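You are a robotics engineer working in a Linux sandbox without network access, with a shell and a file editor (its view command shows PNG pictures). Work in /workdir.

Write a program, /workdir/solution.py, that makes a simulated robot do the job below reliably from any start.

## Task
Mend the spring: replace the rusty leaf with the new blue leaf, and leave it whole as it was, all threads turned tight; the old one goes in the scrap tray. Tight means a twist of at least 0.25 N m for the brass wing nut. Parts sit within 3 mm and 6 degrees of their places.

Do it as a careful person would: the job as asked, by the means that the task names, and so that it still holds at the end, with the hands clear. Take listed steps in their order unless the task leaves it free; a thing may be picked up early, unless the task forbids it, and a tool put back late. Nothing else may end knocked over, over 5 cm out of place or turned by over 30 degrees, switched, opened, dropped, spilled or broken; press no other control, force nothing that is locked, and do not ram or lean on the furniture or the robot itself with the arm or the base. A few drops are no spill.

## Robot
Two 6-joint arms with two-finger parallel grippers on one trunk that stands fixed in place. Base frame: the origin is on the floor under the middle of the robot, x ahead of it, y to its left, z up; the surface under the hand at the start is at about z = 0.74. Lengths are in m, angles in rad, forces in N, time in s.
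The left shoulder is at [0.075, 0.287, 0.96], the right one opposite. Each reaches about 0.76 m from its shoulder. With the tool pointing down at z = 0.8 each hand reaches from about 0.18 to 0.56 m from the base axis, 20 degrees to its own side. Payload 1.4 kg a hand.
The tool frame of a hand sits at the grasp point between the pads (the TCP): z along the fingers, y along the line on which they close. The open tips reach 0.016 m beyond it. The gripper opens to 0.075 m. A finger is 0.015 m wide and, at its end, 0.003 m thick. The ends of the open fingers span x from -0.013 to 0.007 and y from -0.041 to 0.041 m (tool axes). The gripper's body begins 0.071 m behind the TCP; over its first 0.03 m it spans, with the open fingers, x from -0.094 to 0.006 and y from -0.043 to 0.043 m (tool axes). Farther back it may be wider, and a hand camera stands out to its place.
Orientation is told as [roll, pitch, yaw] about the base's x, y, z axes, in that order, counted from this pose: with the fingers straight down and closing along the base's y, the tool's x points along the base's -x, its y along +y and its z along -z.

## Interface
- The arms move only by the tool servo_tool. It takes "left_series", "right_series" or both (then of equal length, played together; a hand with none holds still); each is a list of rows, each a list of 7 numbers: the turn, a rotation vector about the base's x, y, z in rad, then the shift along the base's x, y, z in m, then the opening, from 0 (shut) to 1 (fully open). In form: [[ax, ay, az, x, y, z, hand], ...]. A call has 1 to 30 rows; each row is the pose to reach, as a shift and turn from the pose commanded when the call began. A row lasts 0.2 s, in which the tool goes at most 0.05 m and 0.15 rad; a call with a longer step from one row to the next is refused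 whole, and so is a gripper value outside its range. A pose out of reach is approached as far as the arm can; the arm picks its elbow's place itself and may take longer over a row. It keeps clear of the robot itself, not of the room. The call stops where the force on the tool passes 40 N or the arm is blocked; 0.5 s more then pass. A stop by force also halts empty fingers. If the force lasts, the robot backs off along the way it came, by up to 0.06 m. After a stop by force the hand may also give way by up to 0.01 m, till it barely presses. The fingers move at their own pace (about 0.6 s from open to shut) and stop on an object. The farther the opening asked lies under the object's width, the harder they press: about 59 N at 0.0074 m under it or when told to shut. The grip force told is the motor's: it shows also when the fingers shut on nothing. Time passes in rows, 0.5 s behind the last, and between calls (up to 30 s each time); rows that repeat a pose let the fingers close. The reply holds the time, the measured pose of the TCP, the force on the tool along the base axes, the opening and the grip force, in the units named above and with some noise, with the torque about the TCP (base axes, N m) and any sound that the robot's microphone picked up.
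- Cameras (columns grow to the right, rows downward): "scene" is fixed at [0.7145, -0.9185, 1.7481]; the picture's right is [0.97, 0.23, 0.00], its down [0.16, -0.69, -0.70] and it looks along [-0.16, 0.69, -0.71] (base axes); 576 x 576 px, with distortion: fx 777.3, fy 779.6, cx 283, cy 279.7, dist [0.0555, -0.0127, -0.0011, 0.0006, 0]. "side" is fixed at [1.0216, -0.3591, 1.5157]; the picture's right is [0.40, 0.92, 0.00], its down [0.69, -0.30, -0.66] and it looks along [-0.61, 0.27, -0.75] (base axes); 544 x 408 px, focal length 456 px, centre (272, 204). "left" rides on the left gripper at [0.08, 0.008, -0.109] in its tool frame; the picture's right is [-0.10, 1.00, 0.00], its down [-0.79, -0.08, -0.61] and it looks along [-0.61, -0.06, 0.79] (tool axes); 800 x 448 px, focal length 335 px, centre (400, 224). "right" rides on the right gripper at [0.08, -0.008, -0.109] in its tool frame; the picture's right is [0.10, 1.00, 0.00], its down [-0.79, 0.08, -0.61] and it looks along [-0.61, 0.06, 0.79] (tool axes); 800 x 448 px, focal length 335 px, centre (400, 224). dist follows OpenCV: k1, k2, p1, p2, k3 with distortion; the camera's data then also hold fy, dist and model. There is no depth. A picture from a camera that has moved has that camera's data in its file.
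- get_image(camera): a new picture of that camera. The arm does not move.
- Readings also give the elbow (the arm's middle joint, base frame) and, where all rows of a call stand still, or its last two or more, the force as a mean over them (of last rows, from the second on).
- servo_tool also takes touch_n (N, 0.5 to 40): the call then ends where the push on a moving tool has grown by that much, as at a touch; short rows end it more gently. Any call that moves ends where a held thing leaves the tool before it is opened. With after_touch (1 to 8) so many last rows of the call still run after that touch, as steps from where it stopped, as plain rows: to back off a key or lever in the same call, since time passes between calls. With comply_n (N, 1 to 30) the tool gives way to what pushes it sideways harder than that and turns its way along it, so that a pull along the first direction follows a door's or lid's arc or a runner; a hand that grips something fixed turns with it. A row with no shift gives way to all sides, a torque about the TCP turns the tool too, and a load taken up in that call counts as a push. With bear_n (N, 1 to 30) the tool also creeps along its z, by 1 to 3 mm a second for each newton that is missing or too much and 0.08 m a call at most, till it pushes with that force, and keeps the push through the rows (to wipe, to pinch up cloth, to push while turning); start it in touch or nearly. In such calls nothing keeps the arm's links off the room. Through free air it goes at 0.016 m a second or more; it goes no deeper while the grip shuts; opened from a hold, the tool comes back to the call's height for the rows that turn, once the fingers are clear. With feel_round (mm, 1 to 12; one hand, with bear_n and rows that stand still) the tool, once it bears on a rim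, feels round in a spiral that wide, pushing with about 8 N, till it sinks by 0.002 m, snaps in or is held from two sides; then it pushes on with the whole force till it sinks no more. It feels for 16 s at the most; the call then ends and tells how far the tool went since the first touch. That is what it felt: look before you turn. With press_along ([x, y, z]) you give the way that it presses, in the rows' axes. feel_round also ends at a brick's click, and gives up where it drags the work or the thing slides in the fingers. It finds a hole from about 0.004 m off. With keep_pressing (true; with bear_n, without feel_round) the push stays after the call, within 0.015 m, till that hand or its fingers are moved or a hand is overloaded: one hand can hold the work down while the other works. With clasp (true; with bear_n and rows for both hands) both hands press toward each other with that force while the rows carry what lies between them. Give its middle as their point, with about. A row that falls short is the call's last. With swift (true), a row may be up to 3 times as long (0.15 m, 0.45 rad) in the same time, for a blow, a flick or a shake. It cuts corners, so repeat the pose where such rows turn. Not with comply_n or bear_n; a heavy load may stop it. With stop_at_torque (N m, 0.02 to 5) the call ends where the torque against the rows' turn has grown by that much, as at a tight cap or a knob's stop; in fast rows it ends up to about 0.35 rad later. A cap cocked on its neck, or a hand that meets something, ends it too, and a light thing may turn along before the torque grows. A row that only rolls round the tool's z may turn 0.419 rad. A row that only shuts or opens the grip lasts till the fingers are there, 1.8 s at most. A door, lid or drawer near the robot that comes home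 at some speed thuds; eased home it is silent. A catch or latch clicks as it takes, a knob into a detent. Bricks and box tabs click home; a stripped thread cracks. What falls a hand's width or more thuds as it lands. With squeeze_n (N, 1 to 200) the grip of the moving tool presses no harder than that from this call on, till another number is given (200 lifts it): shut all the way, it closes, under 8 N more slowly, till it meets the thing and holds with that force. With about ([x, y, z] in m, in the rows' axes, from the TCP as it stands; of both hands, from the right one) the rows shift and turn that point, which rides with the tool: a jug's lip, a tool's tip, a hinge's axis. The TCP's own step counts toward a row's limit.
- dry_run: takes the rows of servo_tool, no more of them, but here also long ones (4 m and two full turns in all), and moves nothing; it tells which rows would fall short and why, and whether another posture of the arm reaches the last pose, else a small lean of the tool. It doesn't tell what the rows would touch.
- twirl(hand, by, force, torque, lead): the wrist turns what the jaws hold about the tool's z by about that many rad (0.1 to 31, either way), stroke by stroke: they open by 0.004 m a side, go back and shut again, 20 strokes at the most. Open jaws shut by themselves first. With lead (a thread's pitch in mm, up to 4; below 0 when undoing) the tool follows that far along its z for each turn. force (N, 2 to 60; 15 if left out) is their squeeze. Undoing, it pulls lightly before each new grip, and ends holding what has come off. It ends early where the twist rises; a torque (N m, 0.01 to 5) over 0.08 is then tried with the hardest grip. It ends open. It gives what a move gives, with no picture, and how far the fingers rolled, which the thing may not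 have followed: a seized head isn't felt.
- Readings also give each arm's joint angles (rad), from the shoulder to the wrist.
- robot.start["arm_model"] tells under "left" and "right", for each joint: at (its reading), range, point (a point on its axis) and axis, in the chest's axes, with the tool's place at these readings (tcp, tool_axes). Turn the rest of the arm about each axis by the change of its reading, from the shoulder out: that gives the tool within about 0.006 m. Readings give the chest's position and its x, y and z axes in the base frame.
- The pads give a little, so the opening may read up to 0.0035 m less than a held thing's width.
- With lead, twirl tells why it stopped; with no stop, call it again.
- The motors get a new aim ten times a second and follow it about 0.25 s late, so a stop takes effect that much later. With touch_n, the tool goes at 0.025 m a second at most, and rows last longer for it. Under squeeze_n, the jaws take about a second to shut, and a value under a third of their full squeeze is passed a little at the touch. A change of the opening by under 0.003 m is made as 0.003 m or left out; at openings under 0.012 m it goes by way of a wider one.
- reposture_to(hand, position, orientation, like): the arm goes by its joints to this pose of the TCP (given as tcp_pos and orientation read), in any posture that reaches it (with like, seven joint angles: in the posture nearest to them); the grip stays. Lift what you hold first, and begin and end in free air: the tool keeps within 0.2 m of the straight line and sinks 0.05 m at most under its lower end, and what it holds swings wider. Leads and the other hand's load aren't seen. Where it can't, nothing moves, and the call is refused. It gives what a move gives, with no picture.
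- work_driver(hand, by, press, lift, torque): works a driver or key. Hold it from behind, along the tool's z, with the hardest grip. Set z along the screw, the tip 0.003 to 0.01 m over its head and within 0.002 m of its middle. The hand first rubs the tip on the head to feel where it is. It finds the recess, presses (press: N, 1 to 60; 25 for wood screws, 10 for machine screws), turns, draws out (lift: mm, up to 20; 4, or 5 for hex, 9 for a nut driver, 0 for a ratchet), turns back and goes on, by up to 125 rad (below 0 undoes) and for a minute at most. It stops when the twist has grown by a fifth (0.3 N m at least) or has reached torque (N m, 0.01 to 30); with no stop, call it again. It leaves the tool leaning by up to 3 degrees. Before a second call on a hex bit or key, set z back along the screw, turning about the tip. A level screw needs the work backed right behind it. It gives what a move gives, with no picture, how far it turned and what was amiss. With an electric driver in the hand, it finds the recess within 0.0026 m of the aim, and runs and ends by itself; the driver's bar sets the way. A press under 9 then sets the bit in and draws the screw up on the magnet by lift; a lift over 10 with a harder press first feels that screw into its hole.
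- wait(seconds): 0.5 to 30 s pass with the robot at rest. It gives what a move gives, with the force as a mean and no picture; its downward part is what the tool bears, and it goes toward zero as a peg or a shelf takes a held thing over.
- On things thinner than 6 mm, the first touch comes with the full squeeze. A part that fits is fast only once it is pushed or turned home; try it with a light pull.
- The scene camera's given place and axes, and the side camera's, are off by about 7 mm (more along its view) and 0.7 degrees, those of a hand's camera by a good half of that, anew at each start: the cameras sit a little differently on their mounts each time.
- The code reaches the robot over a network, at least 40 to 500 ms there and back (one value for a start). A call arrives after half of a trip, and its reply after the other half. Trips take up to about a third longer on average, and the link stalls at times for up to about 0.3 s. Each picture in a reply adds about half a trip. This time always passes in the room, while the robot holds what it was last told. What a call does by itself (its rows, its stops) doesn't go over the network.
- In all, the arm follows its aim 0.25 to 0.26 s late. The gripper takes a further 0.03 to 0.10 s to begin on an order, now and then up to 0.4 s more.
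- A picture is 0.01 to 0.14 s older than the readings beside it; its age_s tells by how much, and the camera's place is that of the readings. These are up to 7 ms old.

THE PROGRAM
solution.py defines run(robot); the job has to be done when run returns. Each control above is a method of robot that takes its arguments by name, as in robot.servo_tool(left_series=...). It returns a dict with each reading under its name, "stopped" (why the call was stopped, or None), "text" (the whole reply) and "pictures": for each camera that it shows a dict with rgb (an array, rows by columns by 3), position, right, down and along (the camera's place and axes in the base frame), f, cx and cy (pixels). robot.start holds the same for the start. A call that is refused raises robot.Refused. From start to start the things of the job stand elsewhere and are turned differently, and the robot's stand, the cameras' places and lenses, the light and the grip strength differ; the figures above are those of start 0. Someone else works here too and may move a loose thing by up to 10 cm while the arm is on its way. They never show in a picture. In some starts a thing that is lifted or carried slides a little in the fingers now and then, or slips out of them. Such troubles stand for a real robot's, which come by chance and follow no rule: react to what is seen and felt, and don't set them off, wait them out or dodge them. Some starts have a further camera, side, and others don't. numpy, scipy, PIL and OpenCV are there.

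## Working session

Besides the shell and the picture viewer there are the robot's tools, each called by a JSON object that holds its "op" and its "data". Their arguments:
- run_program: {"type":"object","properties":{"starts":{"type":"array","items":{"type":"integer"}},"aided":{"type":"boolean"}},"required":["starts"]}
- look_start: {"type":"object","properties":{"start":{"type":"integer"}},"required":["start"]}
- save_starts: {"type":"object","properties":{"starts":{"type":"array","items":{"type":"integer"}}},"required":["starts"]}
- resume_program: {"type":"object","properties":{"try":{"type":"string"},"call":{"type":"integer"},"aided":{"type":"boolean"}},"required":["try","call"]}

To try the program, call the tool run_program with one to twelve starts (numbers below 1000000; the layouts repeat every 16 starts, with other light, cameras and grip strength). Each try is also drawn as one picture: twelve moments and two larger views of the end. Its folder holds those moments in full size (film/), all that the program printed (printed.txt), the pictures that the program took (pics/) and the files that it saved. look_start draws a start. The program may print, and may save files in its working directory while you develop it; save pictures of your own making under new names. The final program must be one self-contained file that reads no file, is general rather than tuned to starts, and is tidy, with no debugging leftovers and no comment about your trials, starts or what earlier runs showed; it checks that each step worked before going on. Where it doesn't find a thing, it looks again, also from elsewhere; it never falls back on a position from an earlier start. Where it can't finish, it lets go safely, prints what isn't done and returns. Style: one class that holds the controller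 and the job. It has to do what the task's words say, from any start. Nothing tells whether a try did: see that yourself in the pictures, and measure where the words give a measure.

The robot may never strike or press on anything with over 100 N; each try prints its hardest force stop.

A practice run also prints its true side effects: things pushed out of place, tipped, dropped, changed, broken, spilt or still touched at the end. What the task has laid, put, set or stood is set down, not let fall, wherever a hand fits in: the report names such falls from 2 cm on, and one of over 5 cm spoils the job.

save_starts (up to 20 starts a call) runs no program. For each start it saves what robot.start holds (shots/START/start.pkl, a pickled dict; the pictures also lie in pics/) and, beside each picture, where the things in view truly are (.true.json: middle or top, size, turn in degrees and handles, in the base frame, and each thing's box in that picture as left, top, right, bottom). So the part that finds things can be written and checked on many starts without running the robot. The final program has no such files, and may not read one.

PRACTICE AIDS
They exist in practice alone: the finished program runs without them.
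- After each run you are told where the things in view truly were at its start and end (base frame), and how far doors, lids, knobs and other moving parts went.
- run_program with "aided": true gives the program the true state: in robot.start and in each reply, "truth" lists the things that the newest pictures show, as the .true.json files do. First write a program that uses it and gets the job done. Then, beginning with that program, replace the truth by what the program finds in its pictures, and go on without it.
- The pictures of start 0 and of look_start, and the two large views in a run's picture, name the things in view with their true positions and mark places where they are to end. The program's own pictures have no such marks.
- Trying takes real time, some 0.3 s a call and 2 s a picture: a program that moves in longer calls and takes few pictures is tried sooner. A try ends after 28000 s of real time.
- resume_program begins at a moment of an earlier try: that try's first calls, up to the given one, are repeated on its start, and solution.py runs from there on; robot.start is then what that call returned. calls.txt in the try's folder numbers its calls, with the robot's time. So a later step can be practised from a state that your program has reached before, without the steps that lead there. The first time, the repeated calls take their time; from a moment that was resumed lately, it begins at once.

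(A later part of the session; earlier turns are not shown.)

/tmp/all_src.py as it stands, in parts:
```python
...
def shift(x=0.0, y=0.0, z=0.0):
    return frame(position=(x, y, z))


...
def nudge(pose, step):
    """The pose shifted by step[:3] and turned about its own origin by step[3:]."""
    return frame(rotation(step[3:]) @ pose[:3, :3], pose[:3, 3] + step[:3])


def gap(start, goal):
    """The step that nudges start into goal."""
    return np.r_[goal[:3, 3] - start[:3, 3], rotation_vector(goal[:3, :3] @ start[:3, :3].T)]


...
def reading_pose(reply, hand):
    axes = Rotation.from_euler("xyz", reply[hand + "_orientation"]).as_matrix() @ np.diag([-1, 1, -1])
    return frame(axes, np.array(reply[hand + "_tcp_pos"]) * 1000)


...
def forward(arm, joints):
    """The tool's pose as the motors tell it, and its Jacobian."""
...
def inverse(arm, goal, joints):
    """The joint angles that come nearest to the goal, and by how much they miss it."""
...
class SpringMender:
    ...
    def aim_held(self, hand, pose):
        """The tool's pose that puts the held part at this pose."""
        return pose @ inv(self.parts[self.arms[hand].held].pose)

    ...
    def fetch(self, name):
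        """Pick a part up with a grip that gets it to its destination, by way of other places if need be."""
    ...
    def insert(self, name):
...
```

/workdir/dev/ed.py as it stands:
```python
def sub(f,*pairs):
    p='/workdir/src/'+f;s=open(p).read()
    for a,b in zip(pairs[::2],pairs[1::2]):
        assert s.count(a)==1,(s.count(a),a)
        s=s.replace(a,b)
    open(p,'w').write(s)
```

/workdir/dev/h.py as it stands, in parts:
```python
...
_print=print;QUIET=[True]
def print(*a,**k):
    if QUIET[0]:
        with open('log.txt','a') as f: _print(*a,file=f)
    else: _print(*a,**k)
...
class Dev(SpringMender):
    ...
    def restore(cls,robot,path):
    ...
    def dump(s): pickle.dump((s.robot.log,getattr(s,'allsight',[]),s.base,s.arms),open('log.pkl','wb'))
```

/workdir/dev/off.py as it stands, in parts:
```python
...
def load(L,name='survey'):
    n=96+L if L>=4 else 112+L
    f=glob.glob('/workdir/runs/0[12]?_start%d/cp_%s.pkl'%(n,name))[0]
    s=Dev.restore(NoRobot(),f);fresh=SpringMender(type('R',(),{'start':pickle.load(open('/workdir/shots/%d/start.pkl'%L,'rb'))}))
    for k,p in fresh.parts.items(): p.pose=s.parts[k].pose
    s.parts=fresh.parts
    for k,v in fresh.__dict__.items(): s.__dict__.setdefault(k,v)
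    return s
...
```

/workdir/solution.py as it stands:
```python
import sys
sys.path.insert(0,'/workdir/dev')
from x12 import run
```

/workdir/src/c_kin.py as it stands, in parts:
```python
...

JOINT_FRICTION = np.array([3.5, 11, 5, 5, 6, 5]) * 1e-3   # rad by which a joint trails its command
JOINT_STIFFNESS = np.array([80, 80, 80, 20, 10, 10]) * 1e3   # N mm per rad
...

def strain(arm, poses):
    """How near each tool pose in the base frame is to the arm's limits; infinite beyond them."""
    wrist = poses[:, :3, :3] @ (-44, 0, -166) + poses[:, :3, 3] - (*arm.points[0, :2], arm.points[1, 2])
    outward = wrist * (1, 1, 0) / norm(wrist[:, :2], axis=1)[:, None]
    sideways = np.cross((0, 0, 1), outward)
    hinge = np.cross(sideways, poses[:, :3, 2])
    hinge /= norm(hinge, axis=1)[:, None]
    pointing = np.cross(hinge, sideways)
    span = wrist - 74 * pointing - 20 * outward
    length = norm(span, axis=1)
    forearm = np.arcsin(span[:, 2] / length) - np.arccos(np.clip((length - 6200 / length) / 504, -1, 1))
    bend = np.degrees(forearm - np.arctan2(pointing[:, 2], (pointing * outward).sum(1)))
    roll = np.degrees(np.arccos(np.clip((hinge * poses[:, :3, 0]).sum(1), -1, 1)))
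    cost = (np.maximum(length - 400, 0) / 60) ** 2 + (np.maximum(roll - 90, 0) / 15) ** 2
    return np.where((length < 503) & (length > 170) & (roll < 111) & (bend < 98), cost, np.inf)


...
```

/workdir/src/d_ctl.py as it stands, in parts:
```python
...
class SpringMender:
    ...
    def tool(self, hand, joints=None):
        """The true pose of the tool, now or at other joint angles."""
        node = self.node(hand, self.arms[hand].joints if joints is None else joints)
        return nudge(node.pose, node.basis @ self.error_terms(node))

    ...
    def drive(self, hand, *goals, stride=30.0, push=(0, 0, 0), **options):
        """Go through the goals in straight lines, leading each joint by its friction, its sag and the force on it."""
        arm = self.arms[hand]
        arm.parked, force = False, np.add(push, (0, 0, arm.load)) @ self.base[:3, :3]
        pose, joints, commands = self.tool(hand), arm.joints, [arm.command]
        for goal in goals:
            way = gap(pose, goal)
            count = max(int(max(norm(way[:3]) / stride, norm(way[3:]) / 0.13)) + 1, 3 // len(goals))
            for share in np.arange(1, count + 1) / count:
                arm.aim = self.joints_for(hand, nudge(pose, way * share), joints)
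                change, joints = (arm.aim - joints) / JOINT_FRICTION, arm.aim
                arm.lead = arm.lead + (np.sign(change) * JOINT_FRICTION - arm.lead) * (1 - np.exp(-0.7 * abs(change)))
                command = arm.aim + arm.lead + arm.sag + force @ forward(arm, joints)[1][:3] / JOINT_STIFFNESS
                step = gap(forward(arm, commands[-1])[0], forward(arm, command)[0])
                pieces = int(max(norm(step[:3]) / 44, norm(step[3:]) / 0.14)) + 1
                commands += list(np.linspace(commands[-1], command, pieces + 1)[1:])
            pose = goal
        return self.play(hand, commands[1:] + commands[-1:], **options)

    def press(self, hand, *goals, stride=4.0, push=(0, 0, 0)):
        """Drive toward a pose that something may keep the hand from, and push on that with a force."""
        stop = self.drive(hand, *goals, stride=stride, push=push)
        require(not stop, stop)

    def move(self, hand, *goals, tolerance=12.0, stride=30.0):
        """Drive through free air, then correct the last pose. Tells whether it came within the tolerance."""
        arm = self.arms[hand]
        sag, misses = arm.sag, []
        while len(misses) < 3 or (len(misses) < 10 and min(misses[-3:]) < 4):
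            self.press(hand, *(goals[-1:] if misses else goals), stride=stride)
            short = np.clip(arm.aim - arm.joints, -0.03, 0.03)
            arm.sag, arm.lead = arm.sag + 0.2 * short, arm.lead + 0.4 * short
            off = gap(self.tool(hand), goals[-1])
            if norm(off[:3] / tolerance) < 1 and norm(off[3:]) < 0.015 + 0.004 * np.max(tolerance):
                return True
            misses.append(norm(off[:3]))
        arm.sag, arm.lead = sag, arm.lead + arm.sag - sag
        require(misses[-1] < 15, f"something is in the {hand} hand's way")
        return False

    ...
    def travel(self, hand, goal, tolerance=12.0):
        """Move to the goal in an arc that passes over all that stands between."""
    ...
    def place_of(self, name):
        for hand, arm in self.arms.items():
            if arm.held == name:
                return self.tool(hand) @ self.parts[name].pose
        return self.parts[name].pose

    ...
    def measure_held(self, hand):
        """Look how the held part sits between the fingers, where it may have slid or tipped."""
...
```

{"op": "resume_program", "data": {"try": "022_start4", "call": 209}}

```text
start 4: the program ran to its end; ended at 916 s after 166 calls; force stops 0; side effects: sp mid is still touched; picture: runs/027_start4/film.png
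truly, at the start (base frame, m): long black leaf middle [0.435, 0.223, 0.804], turned -45.0 degrees; blue leaf middle [0.305, 0.289, 0.749], turned -139.0 degrees; short black leaf middle [0.435, 0.223, 0.826], turned -45.0 degrees; red clip pin middle [0.354, 0.294, 0.824], turned -45.0 degrees; red clip pin middle [0.507, 0.142, 0.824], turned -45.0 degrees; brass wing nut middle [0.435, 0.223, 0.844], turned -45.0 degrees; rusty leaf middle [0.435, 0.223, 0.815], turned -45.0 degrees; scrap top [0.53, -0.064, 0.744], turned -45.0 degrees; scrap tray middle [0.53, -0.064, 0.752], turned -45.0 degrees; leaflet middle [0.662, 0.426, 0.873], turned -35.0 degrees
truly, at the end (base frame, m): long black leaf middle [0.435, 0.223, 0.804], turned -45.0 degrees; blue leaf middle [0.43, 0.225, 0.845], turned 135.0 degrees; short black leaf middle [0.349, 0.156, 0.746], turned -45.0 degrees; red clip pin middle [0.265, 0.144, 0.747], turned -180.0 degrees; red clip pin middle [0.567, 0.236, 0.747], turned -120.0 degrees; brass wing nut middle [0.488, 0.319, 0.752], turned -44.0 degrees; rusty leaf middle [0.522, -0.057, 0.753], turned -44.0 degrees; scrap top [0.53, -0.064, 0.744], turned -45.0 degrees; leaflet middle [0.662, 0.426, 0.873], turned -35.0 degrees; scrap tray middle [0.53, -0.064, 0.752], turned -45.0 degrees
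3 (0, 0) [  2.3   1.3 113.3] [  2.5   0.7 113.3] [  1.9   1.2 113.3] [  2.2   1.7 113.3] [  2.1   1.  113.3] [  2.    0.5 113.3] [  2.1   0.5 113.4] [  1.8   0.5 113.4] Fz -3
3 (2, 0) [  3.7   1.2 114.3] [  3.8   0.7 112.4] [  3.1   0.8 112.2] [  2.6   1.4 112.3] [  2.6   0.7 112.2] [  2.5   0.7 112.3] [  0.4  -1.4 108.4] Fz -6
3 (-2, 0) [ -0.5   0.4 114.6] [ -2.2  -0.4 112. ] [ -3.    0.1 112.1] [ -3.7   1.  112. ] [ -2.8   0.1 112.3] [ -2.5   0.  112.2] [ -2.6  -0.8 112.2] [ -1.9  -1.9 112.5] Fz -4
3 (0, 1.5) [  2.5   2.5 114.2] [  1.7   1.9 112.1] [ -0.4   0.7 109.2] Fz -6
3 (0, -1.5) [  0.4  -1.5 114.9] [ -0.2  -1.8 111.3] [ -0.4  -1.5 106.3] Fz -6
3 (2, 1.5) [  3.5   3.  116. ] [  2.    1.5 112.3] [  0.8   0.1 109.6] Fz -6
3 (-2, -1.5) [ -1.2  -0.7 113.7] [ -2.2  -1.9 111.8] [ -2.4  -1.6 111.8] [ -3.3  -0.4 111.7] [ -2.6  -1.  111.7] [ -2.9  -2.2 111.7] [ -1.8  -2.9 111.6] [ -2.   -3.4 111.7] Fz -5
5 (0, 0) [  0.8   0.4 114.8] [  0.6  -1.  104. ] Fz -3
5 (2, 0) [  4.9   2.  117.4] [  3.9   0.3 112. ] [  3.    0.8 111.6] [  3.    1.1 111.6] [  3.4   0.4 111.6] [  0.6  -0.7 105.8] Fz -5
5 (-2, 0) [ -1.7   0.2 113.4] [ -1.4   0.2 111.3] [ -1.5  -0.4 111.5] [ -1.8   0.3 111.5] [ -1.6  -0.1 111.5] [ -1.6  -1.  111.6] [ -1.5  -1.4 111.6] [ -1.6  -1.3 111.7] Fz -3
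5 (0, 1.5) [  1.7   2.6 114.5] [  0.3  -0.4 101.8] Fz -4
5 (0, -1.5) [  1.2  -1.1 114.3] [ -1.4  -2.3 110.7] [ -1.2  -2.1 110.9] [ -1.2  -2.1 110.7] [ -1.2  -2.1 110.9] [ -1.2  -2.2 110.9] [ -0.7  -2.9 111. ] [ -0.8  -3.5 111.1] Fz -3
5 (2, 1.5) [  3.3   2.7 113.1] [  4.    2.2 111.3] [  3.2   2.1 111.6] [  2.9   2.4 111.6] [  3.5   1.4 111.4] [  3.4   1.2 111.4] [  3.    1.1 111.5] [  3.3   0.3 111.3] Fz -2
5 (-2, -1.5) [ -1.2  -0.9 114.6] [ -1.1  -2.9 111. ] [ -2.1  -2.2 111.1] [ -2.4  -1.6 111.3] [ -2.   -2.1 111.1] [ -1.4  -2.8 111.1] [ -2.   -2.9 111.2] [ -1.7  -3.3 111.1] Fz -4
```

```bash
cd /workdir; cat > dev/fr.py <<'E'
import sys;sys.path.insert(0,'/workdir/dev')
from h import *
QUIET[0]=False
def series(run,cp=None,hand='left'):
    log,_,base,arms=pickle.load(open('/workdir/runs/%s/log.pkl'%run,'rb'));arm=arms[hand]
    if cp: a=pickle.load(open(cp,'rb'))[1]['arms'][hand];cmd,q=a.command,a.joints
    else: cmd=q=arm.zero
    out=[]
    for n,name,k,r in log:
        if name!='servo_tool' or hand+'_series' not in k: continue
        P0=forward(arm,cmd)[0];path=[];c=cmd
        for row in k[hand+'_series']:
            c=inverse(arm,nudge(P0,np.r_[np.array(row[3:6])*1000,row[:3]]),c)[0];path.append(c)
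        q1=inverse(arm,reading_pose(r,hand),np.array(r[hand+'_joint angles'])[arm.real])[0]
        out.append(SimpleNamespace(n=n,c0=cmd,q0=q,path=np.array(path),q=q1,stop=r['stopped'],w=r[hand+'_grip_width']*1000,g=r[hand+'_grasp_force'],Jz=forward(arm,q1)[1][2],z=(base@forward(arm,q1)[0])[2,3]))
        cmd=q1 if r['stopped'] else c;q=q1
    return out,arm
if __name__=='__main__':
    S,arm=series('027_start4','/workdir/runs/022_start4/cp_7.pkl')
    for s in S[4:44]:
        print(s.n,'z%.0f'%s.z,len(s.path),'dq',((s.q-s.q0)*1e3).round(1),'e',((s.path[-1]-s.q)*1e3).round(1))
    print(S[10].Jz.round(0))
E
python3 dev/fr.py | sed 's/  */ /g'
```

```text
216 z21 4 dq [ 0.9 -0.5 2.8 -13.3 -1.7 -3.2] e [ 1.8 1.3 1.4 2.7 -3. -1.9]
217 z22 4 dq [-0.4 -0.9 -0.4 12.2 -4.2 0.5] e [ 2.8 -3.8 1.1 0.1 -0.1 -1.3]
218 z22 1 dq [ 0.4 0.2 -0.4 0.2 0. -0.6] e [ 2.4 -4. 1.5 -0. -0.2 -0.7]
219 z57 9 dq [ -0.3 -85.7 -39.8 120.5 -0.9 -2.4] e [ 1.9 -35.4 -15.7 -0.4 -24.4 3.5]
220 z144 30 dq [ 902.5 53.1 -464.8 398. 2.1 -1969.5] e [ 2.4 -12. -20.2 19.4 8. -9. ]
221 z136 2 dq [ 1.1 9.8 15.8 -36. -1. 0.1] e [ 1.1 -12.5 -3.2 12.8 8.5 -9.1]
223 z124 9 dq [-104.6 77.7 -76.6 0.6 -10.4 -97.6] e [ -2.8 -11.7 -22.6 17.4 7.9 -7.4]
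225 z124 4 dq [ 3.4 1.2 -2.5 10.5 10.4 2.4] e [ 0.3 -8.9 -23.7 16.8 18.9 5.6]
226 z118 5 dq [ -1. 5.1 13.8 -29.2 0.3 1.9] e [ 1.3 -6.1 -16. 16.7 20.7 8. ]
227 z118 4 dq [ 1.6 1.7 -2.4 3. 0. 1.6] e [ 0.4 5.5 -8.3 14.5 14.1 6.7]
228 z119 13 dq [-1.7 5.5 -8.5 9.2 1. 1.3] e [ 0.5 -4.9 -9.1 6.7 12.9 -0.5]
229 z119 13 dq [-1.7 -1.5 1.7 -3.4 -2.7 -2.7] e [ -0.3 -1. -15. 11.7 15.3 -0.4]
230 z118 13 dq [ 2.3 -4.8 8. -6.4 1.7 1.3] e [ 0.6 0.6 -18.8 16.1 13.5 1.7]
231 z118 13 dq [ 1.4 0.5 -0.4 1.7 0.9 0.4] e [ 1.8 -2.3 -14.2 12.7 12.5 3.8]
232 z119 13 dq [ 2. -5.5 8.1 -8.5 4.9 3.9] e [ 2.4 0.7 -18.3 19.6 7.5 2.4]
233 z119 13 dq [ 0.4 -1.8 3. -2.1 1.8 0.4] e [ 4.6 0. -17.1 20. 2.9 4.5]
234 z123 4 dq [ -1.1 -0.5 -16.1 21. 2.3 -1.1] e [ -1.8 -13.1 -30.8 31.5 4. -1.8]
236 z125 4 dq [ -7.3 10.3 -24.5 25.2 -28. -2.4] e [ -2.7 -7.7 -31.1 29.8 6.6 -8.8]
237 z125 4 dq [ -1.7 6.2 -11.7 9.3 -0.3 -8.7] e [ -1.1 -11. -22. 23.7 12.3 -3. ]
238 z125 4 dq [ 1.9 -0.3 0.3 -0.2 4.5 -0. ] e [ -0.4 -12.4 -16.5 24.9 12.2 2.2]
239 z125 4 dq [-1.2 0.3 -0.8 6.7 -1.3 2.8] e [ 0.5 -14.1 -12. 18.9 12.5 2.9]
240 z121 5 dq [ 0.5 6.7 7.1 -19.6 0.3 0.4] e [ 1.3 -14.2 -1.4 5.8 12.7 2.8]
241 z119 4 dq [ 1.1 1.3 5.6 -6.9 -0. 1.1] e [ 0.5 -3.4 0.6 5.9 7.2 1.2]
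242 z119 13 dq [-2. -5.1 8.7 -6.6 -2.7 -4. ] e [ 0.8 1. -22.2 22.1 9.9 1.7]
243 z119 13 dq [-2.5 6.1 -9.5 10.3 -2. -4.5] e [ 0.8 -2.6 -16.9 13.5 12.8 3.7]
244 z119 13 dq [ 1.4 -8. 12.6 -11.3 -0.2 1.3] e [ 2.6 2.2 -25.2 22.8 13.9 5.7]
245 z119 13 dq [ 2.9 1.4 -1.9 2.1 7.6 4.9] e [ 2.3 -1.8 -18.9 18.9 6.9 3.3]
246 z115 13 dq [ 1.6 0.4 16.6 -9.9 -0.8 -0.4] e [ 3.2 -4.7 -31.3 27. 5. 6.1]
247 z121 4 dq [ -3. -1.2 -22.4 25.3 0.9 1. ] e [ -1.7 -35. -23.7 28.4 8.5 -0.6]
248 z122 4 dq [-1.2 -0.7 -3.7 8.9 0.1 -0.2] e [ -1.6 -41.7 -20.6 22.1 5.6 -2.9]
249 z125 4 dq [-0.7 -7.3 0.4 -1.9 -4.6 -0.8] e [ -0.8 -39. -17. 22.1 8. -3.9]
251 z125 4 dq [ 0.5 -38.4 56.9 -50.3 7. -4.4] e [ 2.4 -37.9 -7.7 8.5 18.9 -1.6]
252 z124 4 dq [ 1.4 -0.4 6.4 -6.1 4.5 0.4] e [ 2.3 -37.9 -12.3 13.9 17.4 2. ]
253 z121 4 dq [ 1.1 -0.3 12.2 -19.4 -0.6 -0.9] e [ 1.1 -23.3 -12. 14.1 17.8 5.5]
254 z118 4 dq [-0.6 1.9 8.5 -4.6 -0.3 0.4] e [ 0.6 -6.6 -13.1 16.6 11.9 6.2]
255 z118 13 dq [-1.6 2. -3.5 5.5 1. -1.6] e [ 0.6 -3.1 -23.1 16.9 10.2 3.2]
256 z118 13 dq [-3.7 -1.5 2.6 -2.3 -1.8 0.3] e [ 1.8 0.9 -29.7 20.8 11.2 0.3]
257 z119 14 dq [ 3.2 7.1 -11.9 11. 1.1 3.1] e [ 1.8 -9.4 -13.7 7.9 10. 0.5]
258 z118 13 dq [ 0.4 -4.4 6.8 -7.7 -0.6 0.4] e [ 4. -7.5 -16.4 14. 10.3 2.6]
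259 z118 13 dq [ 3.1 -6.9 11.2 -9.3 3. 0.1] e [ 3.5 -3. -23.6 21.8 7.2 5.1]
[ -0. -363. -204. 39. 19. 0.]
```

```bash
cd /workdir; cat > dev/fr2.py <<'E'
import sys;sys.path.insert(0,'/workdir/dev')
from fr import *
D=[]
for run,cp in [('022_start0',None),('022_start3',None),('022_start4',None),('022_start11',None),('025_start4','/workdir/runs/022_start4/cp_7.pkl')]+[(os.path.basename(f),None) for f in sorted(glob.glob('/workdir/runs/021_*'))]:
    S,arm=series(run,cp)
    for a,s in zip(S,S[1:]):
        s.run=run;s.free=s.g<5 and a.g<5 and not s.stop and not a.stop and abs(s.w-a.w)<1
    D+=S[1:]
pickle.dump(D,open('/tmp/fr.pkl','wb'))
F=[s for s in D if s.free];print(len(D),len(F))
im=np.full((600,1500,3),255,np.uint8)
for j in range(6):
    ox,oy=250+500*(j%3),150+300*(j//3)
    cv2.line(im,(ox-240,oy),(ox+240,oy),(200,200,200));cv2.line(im,(ox,oy-140),(ox,oy+140),(200,200,200))
    for t in (-20,-10,10,20): cv2.line(im,(ox-240,oy-t*5),(ox+240,oy-t*5),(235,235,235));cv2.line(im,(ox+t*5,oy-140),(ox+t*5,oy+140),(235,235,235))
    for s in F:
        c=np.r_[s.c0[j],s.path[:,j]];d=np.diff(c)
        if d.max()>2e-3 and d.min()<-2e-3: continue
        dq=np.clip((s.q[j]-s.q0[j])*1e3,-47,47);e=(s.path[-1][j]-s.q[j])*1e3;e0=(s.c0[j]-s.q0[j])*1e3
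        cv2.circle(im,(int(ox+dq*5),int(oy-e*5)),2,(0,0,255) if e0>0 else (255,0,0),-1)
cv2.imwrite('/workdir/view/z.png',im)
E
python3 dev/fr2.py
```

```text
1137 425
```

View /workdir/view/z.png

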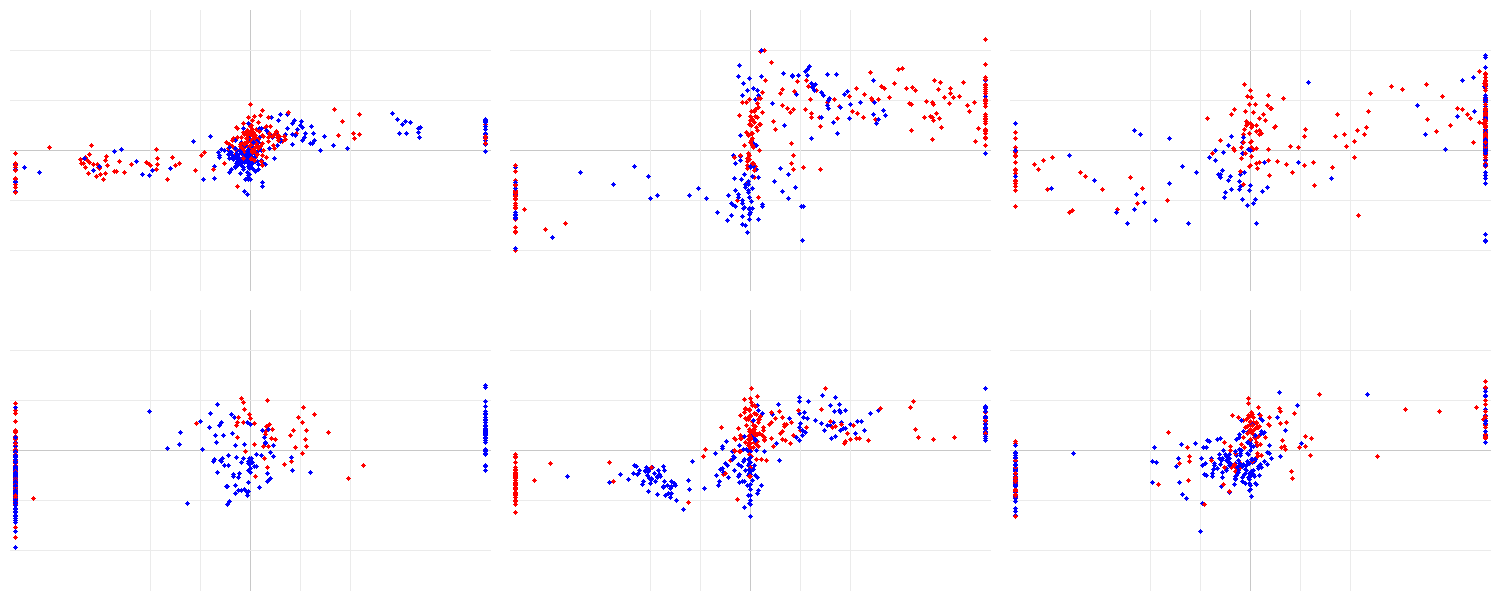

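```bash
cd /workdir; python3 - <<'E'
import sys;sys.path.insert(0,'dev')
from ed import sub
sub('c_kin.py','np.array([3.5, 11, 5, 5, 6, 5])','np.array([3.3, 11, 6, 5.5, 6, 5])',
'''def strain(arm, poses):''','''def friction_lead(lead, change):
    """By how much the commands must lead the joints after this change; a reversal first takes up the slack."""
    sense, way = np.sign(change), np.abs(change)
    lead = lead + sense * np.maximum(0.8 * JOINT_FRICTION - sense * lead, 0) * (1 - np.exp(-way / 0.0015))
    return lead + (sense * JOINT_FRICTION - lead) * (1 - np.exp(-way / 0.03))


def strain(arm, poses):''')
sub('d_ctl.py',
'''                change, joints = (arm.aim - joints) / JOINT_FRICTION, arm.aim
                arm.lead = arm.lead + (np.sign(change) * JOINT_FRICTION - arm.lead) * (1 - np.exp(-0.7 * abs(change)))
''','''                arm.lead, joints = friction_lead(arm.lead, arm.aim - joints), arm.aim
''',
'''            short = np.clip(arm.aim - arm.joints, -0.03, 0.03)
            arm.sag, arm.lead = arm.sag + 0.2 * short, arm.lead + 0.4 * short
''','''            self.take_up(hand)
''',
'''    def move(self, hand''','''    def take_up(self, hand):
        """Add to the joints' lead what they fell short by in the last move."""
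        arm = self.arms[hand]
        short = np.clip(arm.aim - arm.joints, -0.03, 0.03)
        arm.sag, arm.lead = arm.sag + 0.2 * short, arm.lead + 0.7 * short

    def move(self, hand''')
E
cat > dev/x12.py <<'E'
from h import *
from h import _print
def run(robot):
    s=Dev.restore(robot,'/workdir/runs/022_start4/cp_7.pkl');name='blue leaf';p=s.parts[name]
    try:
        hand,goal=s.fetch(name);arm=s.arms[hand];above=shift(z=118.3-84)@goal
        s.travel(hand,s.aim_held(hand,shift(y=-45,z=10)@above));s.measure_held(hand)
        along=np.array([0,0,-1.])
        for i in range(14):
            s.move(hand,s.aim_held(hand,above),tolerance=2.5,stride=6);s.measure_held(hand)
            aim=s.aim_held(hand,shift(z=-5)@above);out=[]
            for k in range(10):
                off=gap(s.tool(hand),aim)[:3];d=off@along
                if norm(off-d*along)<0.6 and d<2: break
                s.press(hand,shift(*-along*np.clip(d-1,-9,1))@aim);s.take_up(hand);out.append(s.place_of(name)[:3,3].round(1))
            s.press(hand,s.tool(hand),push=5*along);z=s.place_of(name)[:3,3].round(1)
            _print(k,out[0],out[-1],'->',z,'IN' if z[2]<110 else '')
    finally: s.dump()
E
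```

```text
(no output)
```

{"op": "resume_program", "data": {"try": "022_start4", "call": 209}}

```text
start 4: the program ran to its end; ended at 708 s after 97 calls; force stops 0; side effects: sp mid is still touched; picture: runs/028_start4/film.png
truly, at the start (base frame, m): long black leaf middle [0.435, 0.223, 0.804], turned -45.0 degrees; blue leaf middle [0.305, 0.289, 0.749], turned -139.0 degrees; short black leaf middle [0.435, 0.223, 0.826], turned -45.0 degrees; red clip pin middle [0.354, 0.294, 0.824], turned -45.0 degrees; red clip pin middle [0.507, 0.142, 0.824], turned -45.0 degrees; brass wing nut middle [0.435, 0.223, 0.844], turned -45.0 degrees; rusty leaf middle [0.435, 0.223, 0.815], turned -45.0 degrees; scrap top [0.53, -0.064, 0.744], turned -45.0 degrees; scrap tray middle [0.53, -0.064, 0.752], turned -45.0 degrees; leaflet middle [0.662, 0.426, 0.873], turned -35.0 degrees
truly, at the end (base frame, m): long black leaf middle [0.435, 0.223, 0.804], turned -45.0 degrees; blue leaf middle [0.434, 0.224, 0.845], turned 135.0 degrees; short black leaf middle [0.349, 0.156, 0.746], turned -45.0 degrees; red clip pin middle [0.265, 0.144, 0.747], turned -180.0 degrees; red clip pin middle [0.567, 0.236, 0.747], turned -120.0 degrees; brass wing nut middle [0.488, 0.319, 0.752], turned -44.0 degrees; rusty leaf middle [0.522, -0.057, 0.753], turned -44.0 degrees; scrap top [0.53, -0.064, 0.744], turned -45.0 degrees; leaflet middle [0.662, 0.426, 0.873], turned -35.0 degrees; scrap tray middle [0.53, -0.064, 0.752], turned -45.0 degrees
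2 [  0.9   0.3 114.3] [  0.3   0.2 113.8] -> [  0.1  -0.  106.2] IN
3 [  2.6   1.9 114.4] [  0.4   0.2 112.5] -> [  1.2  -0.5 105.5] IN
5 [  1.    0.8 115.2] [ -0.3  -0.5 112.2] -> [ -0.3  -0.7 110.2] 
4 [  1.5   0.8 114.9] [  0.3   0.1 112.6] -> [  1.3  -0.2 104.6] IN
2 [ -0.3   0.6 115.6] [  0.3   0.  115.1] -> [  1.6  -1.6 106.1] IN
2 [ -1.4  -1.1 113. ] [  0.6  -0.1 113.7] -> [  2.1  -0.9 107.6] IN
2 [  1.4   0.5 114.9] [  0.1  -0.4 114.9] -> [ -0.3  -1.5 110.6] 
2 [  1.    0.3 115.2] [ -0.4   0.2 115. ] -> [ -1.2  -1.1 110.6] 
1 [  0.3  -0.1 115. ] [  0.3  -0.1 115. ] -> [  1.2  -1.3 111.3] 
2 [  0.9   0.9 114.8] [ -0.3  -0.5 114.8] -> [ -0.9  -1.4 110.3] 
2 [  1.2   0.2 116. ] [ -0.1   0.3 113.6] -> [ -0.2  -1.3 110.2] 
2 [  1.1   0.5 117.1] [ -0.1  -0.3 112.9] -> [ -0.   -0.7 110.6] 
4 [  0.5  -0.2 115.4] [ -0.4   0.3 113.8] -> [ -0.6  -1.2 110.3] 
3 [  1.5   0.3 116.8] [ -0.5  -0.2 113.4] -> [  0.4  -0.1 110.5]
```

```bash
cd /workdir; ls; ls src dev; wc -l src/*.py; cat dev/use.sh; cat dev/from.txt
```

```text
dev
pics
runs
shots
solution.py
src
src_old
start0
view
dev:
G.pkl
P1.pkl
P2.pkl
P3.pkl
__pycache__
an1.py
an2.py
an3.py
an4.py
an5.py
ba.py
ba2.py
base.py
col0.py
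col1.py
coldata.pkl
e1.py
e2.py
ed.py
edge.py
fit0.py
fr.py
fr2.py
from.txt
geo.py
grip.py
grip1.py
grip2.py
h.py
hull.py
hull2.py
j.py
k.py
kin.py
lg.sh
mont.py
o1.py
o2.py
o3.py
o4.py
o5.py
o6.py
o7.py
o8.py
off.py
slab.py
t1.py
t2.py
t3.py
top.py
top2.py
use.sh
views.pkl
views2.pkl
views3.pkl
x1.py
x10.py
x11.py
x12.py
x2.py
x3.py
x4.py
x5.py
x6.py
x7.py
x8.py
x9.py
zoom.py

src:
a_geo.py
b_vis.py
c_kin.py
d_ctl.py
e_job.py
  250 src/a_geo.py
  263 src/b_vis.py
  153 src/c_kin.py
  528 src/d_ctl.py
  369 src/e_job.py
 1563 total
printf "import sys\nsys.path.insert(0,'/workdir/dev')\nfrom $1 import run\n" > /workdir/solution.py
/workdir/runs/022_start4/cp_7.pkl 7
```

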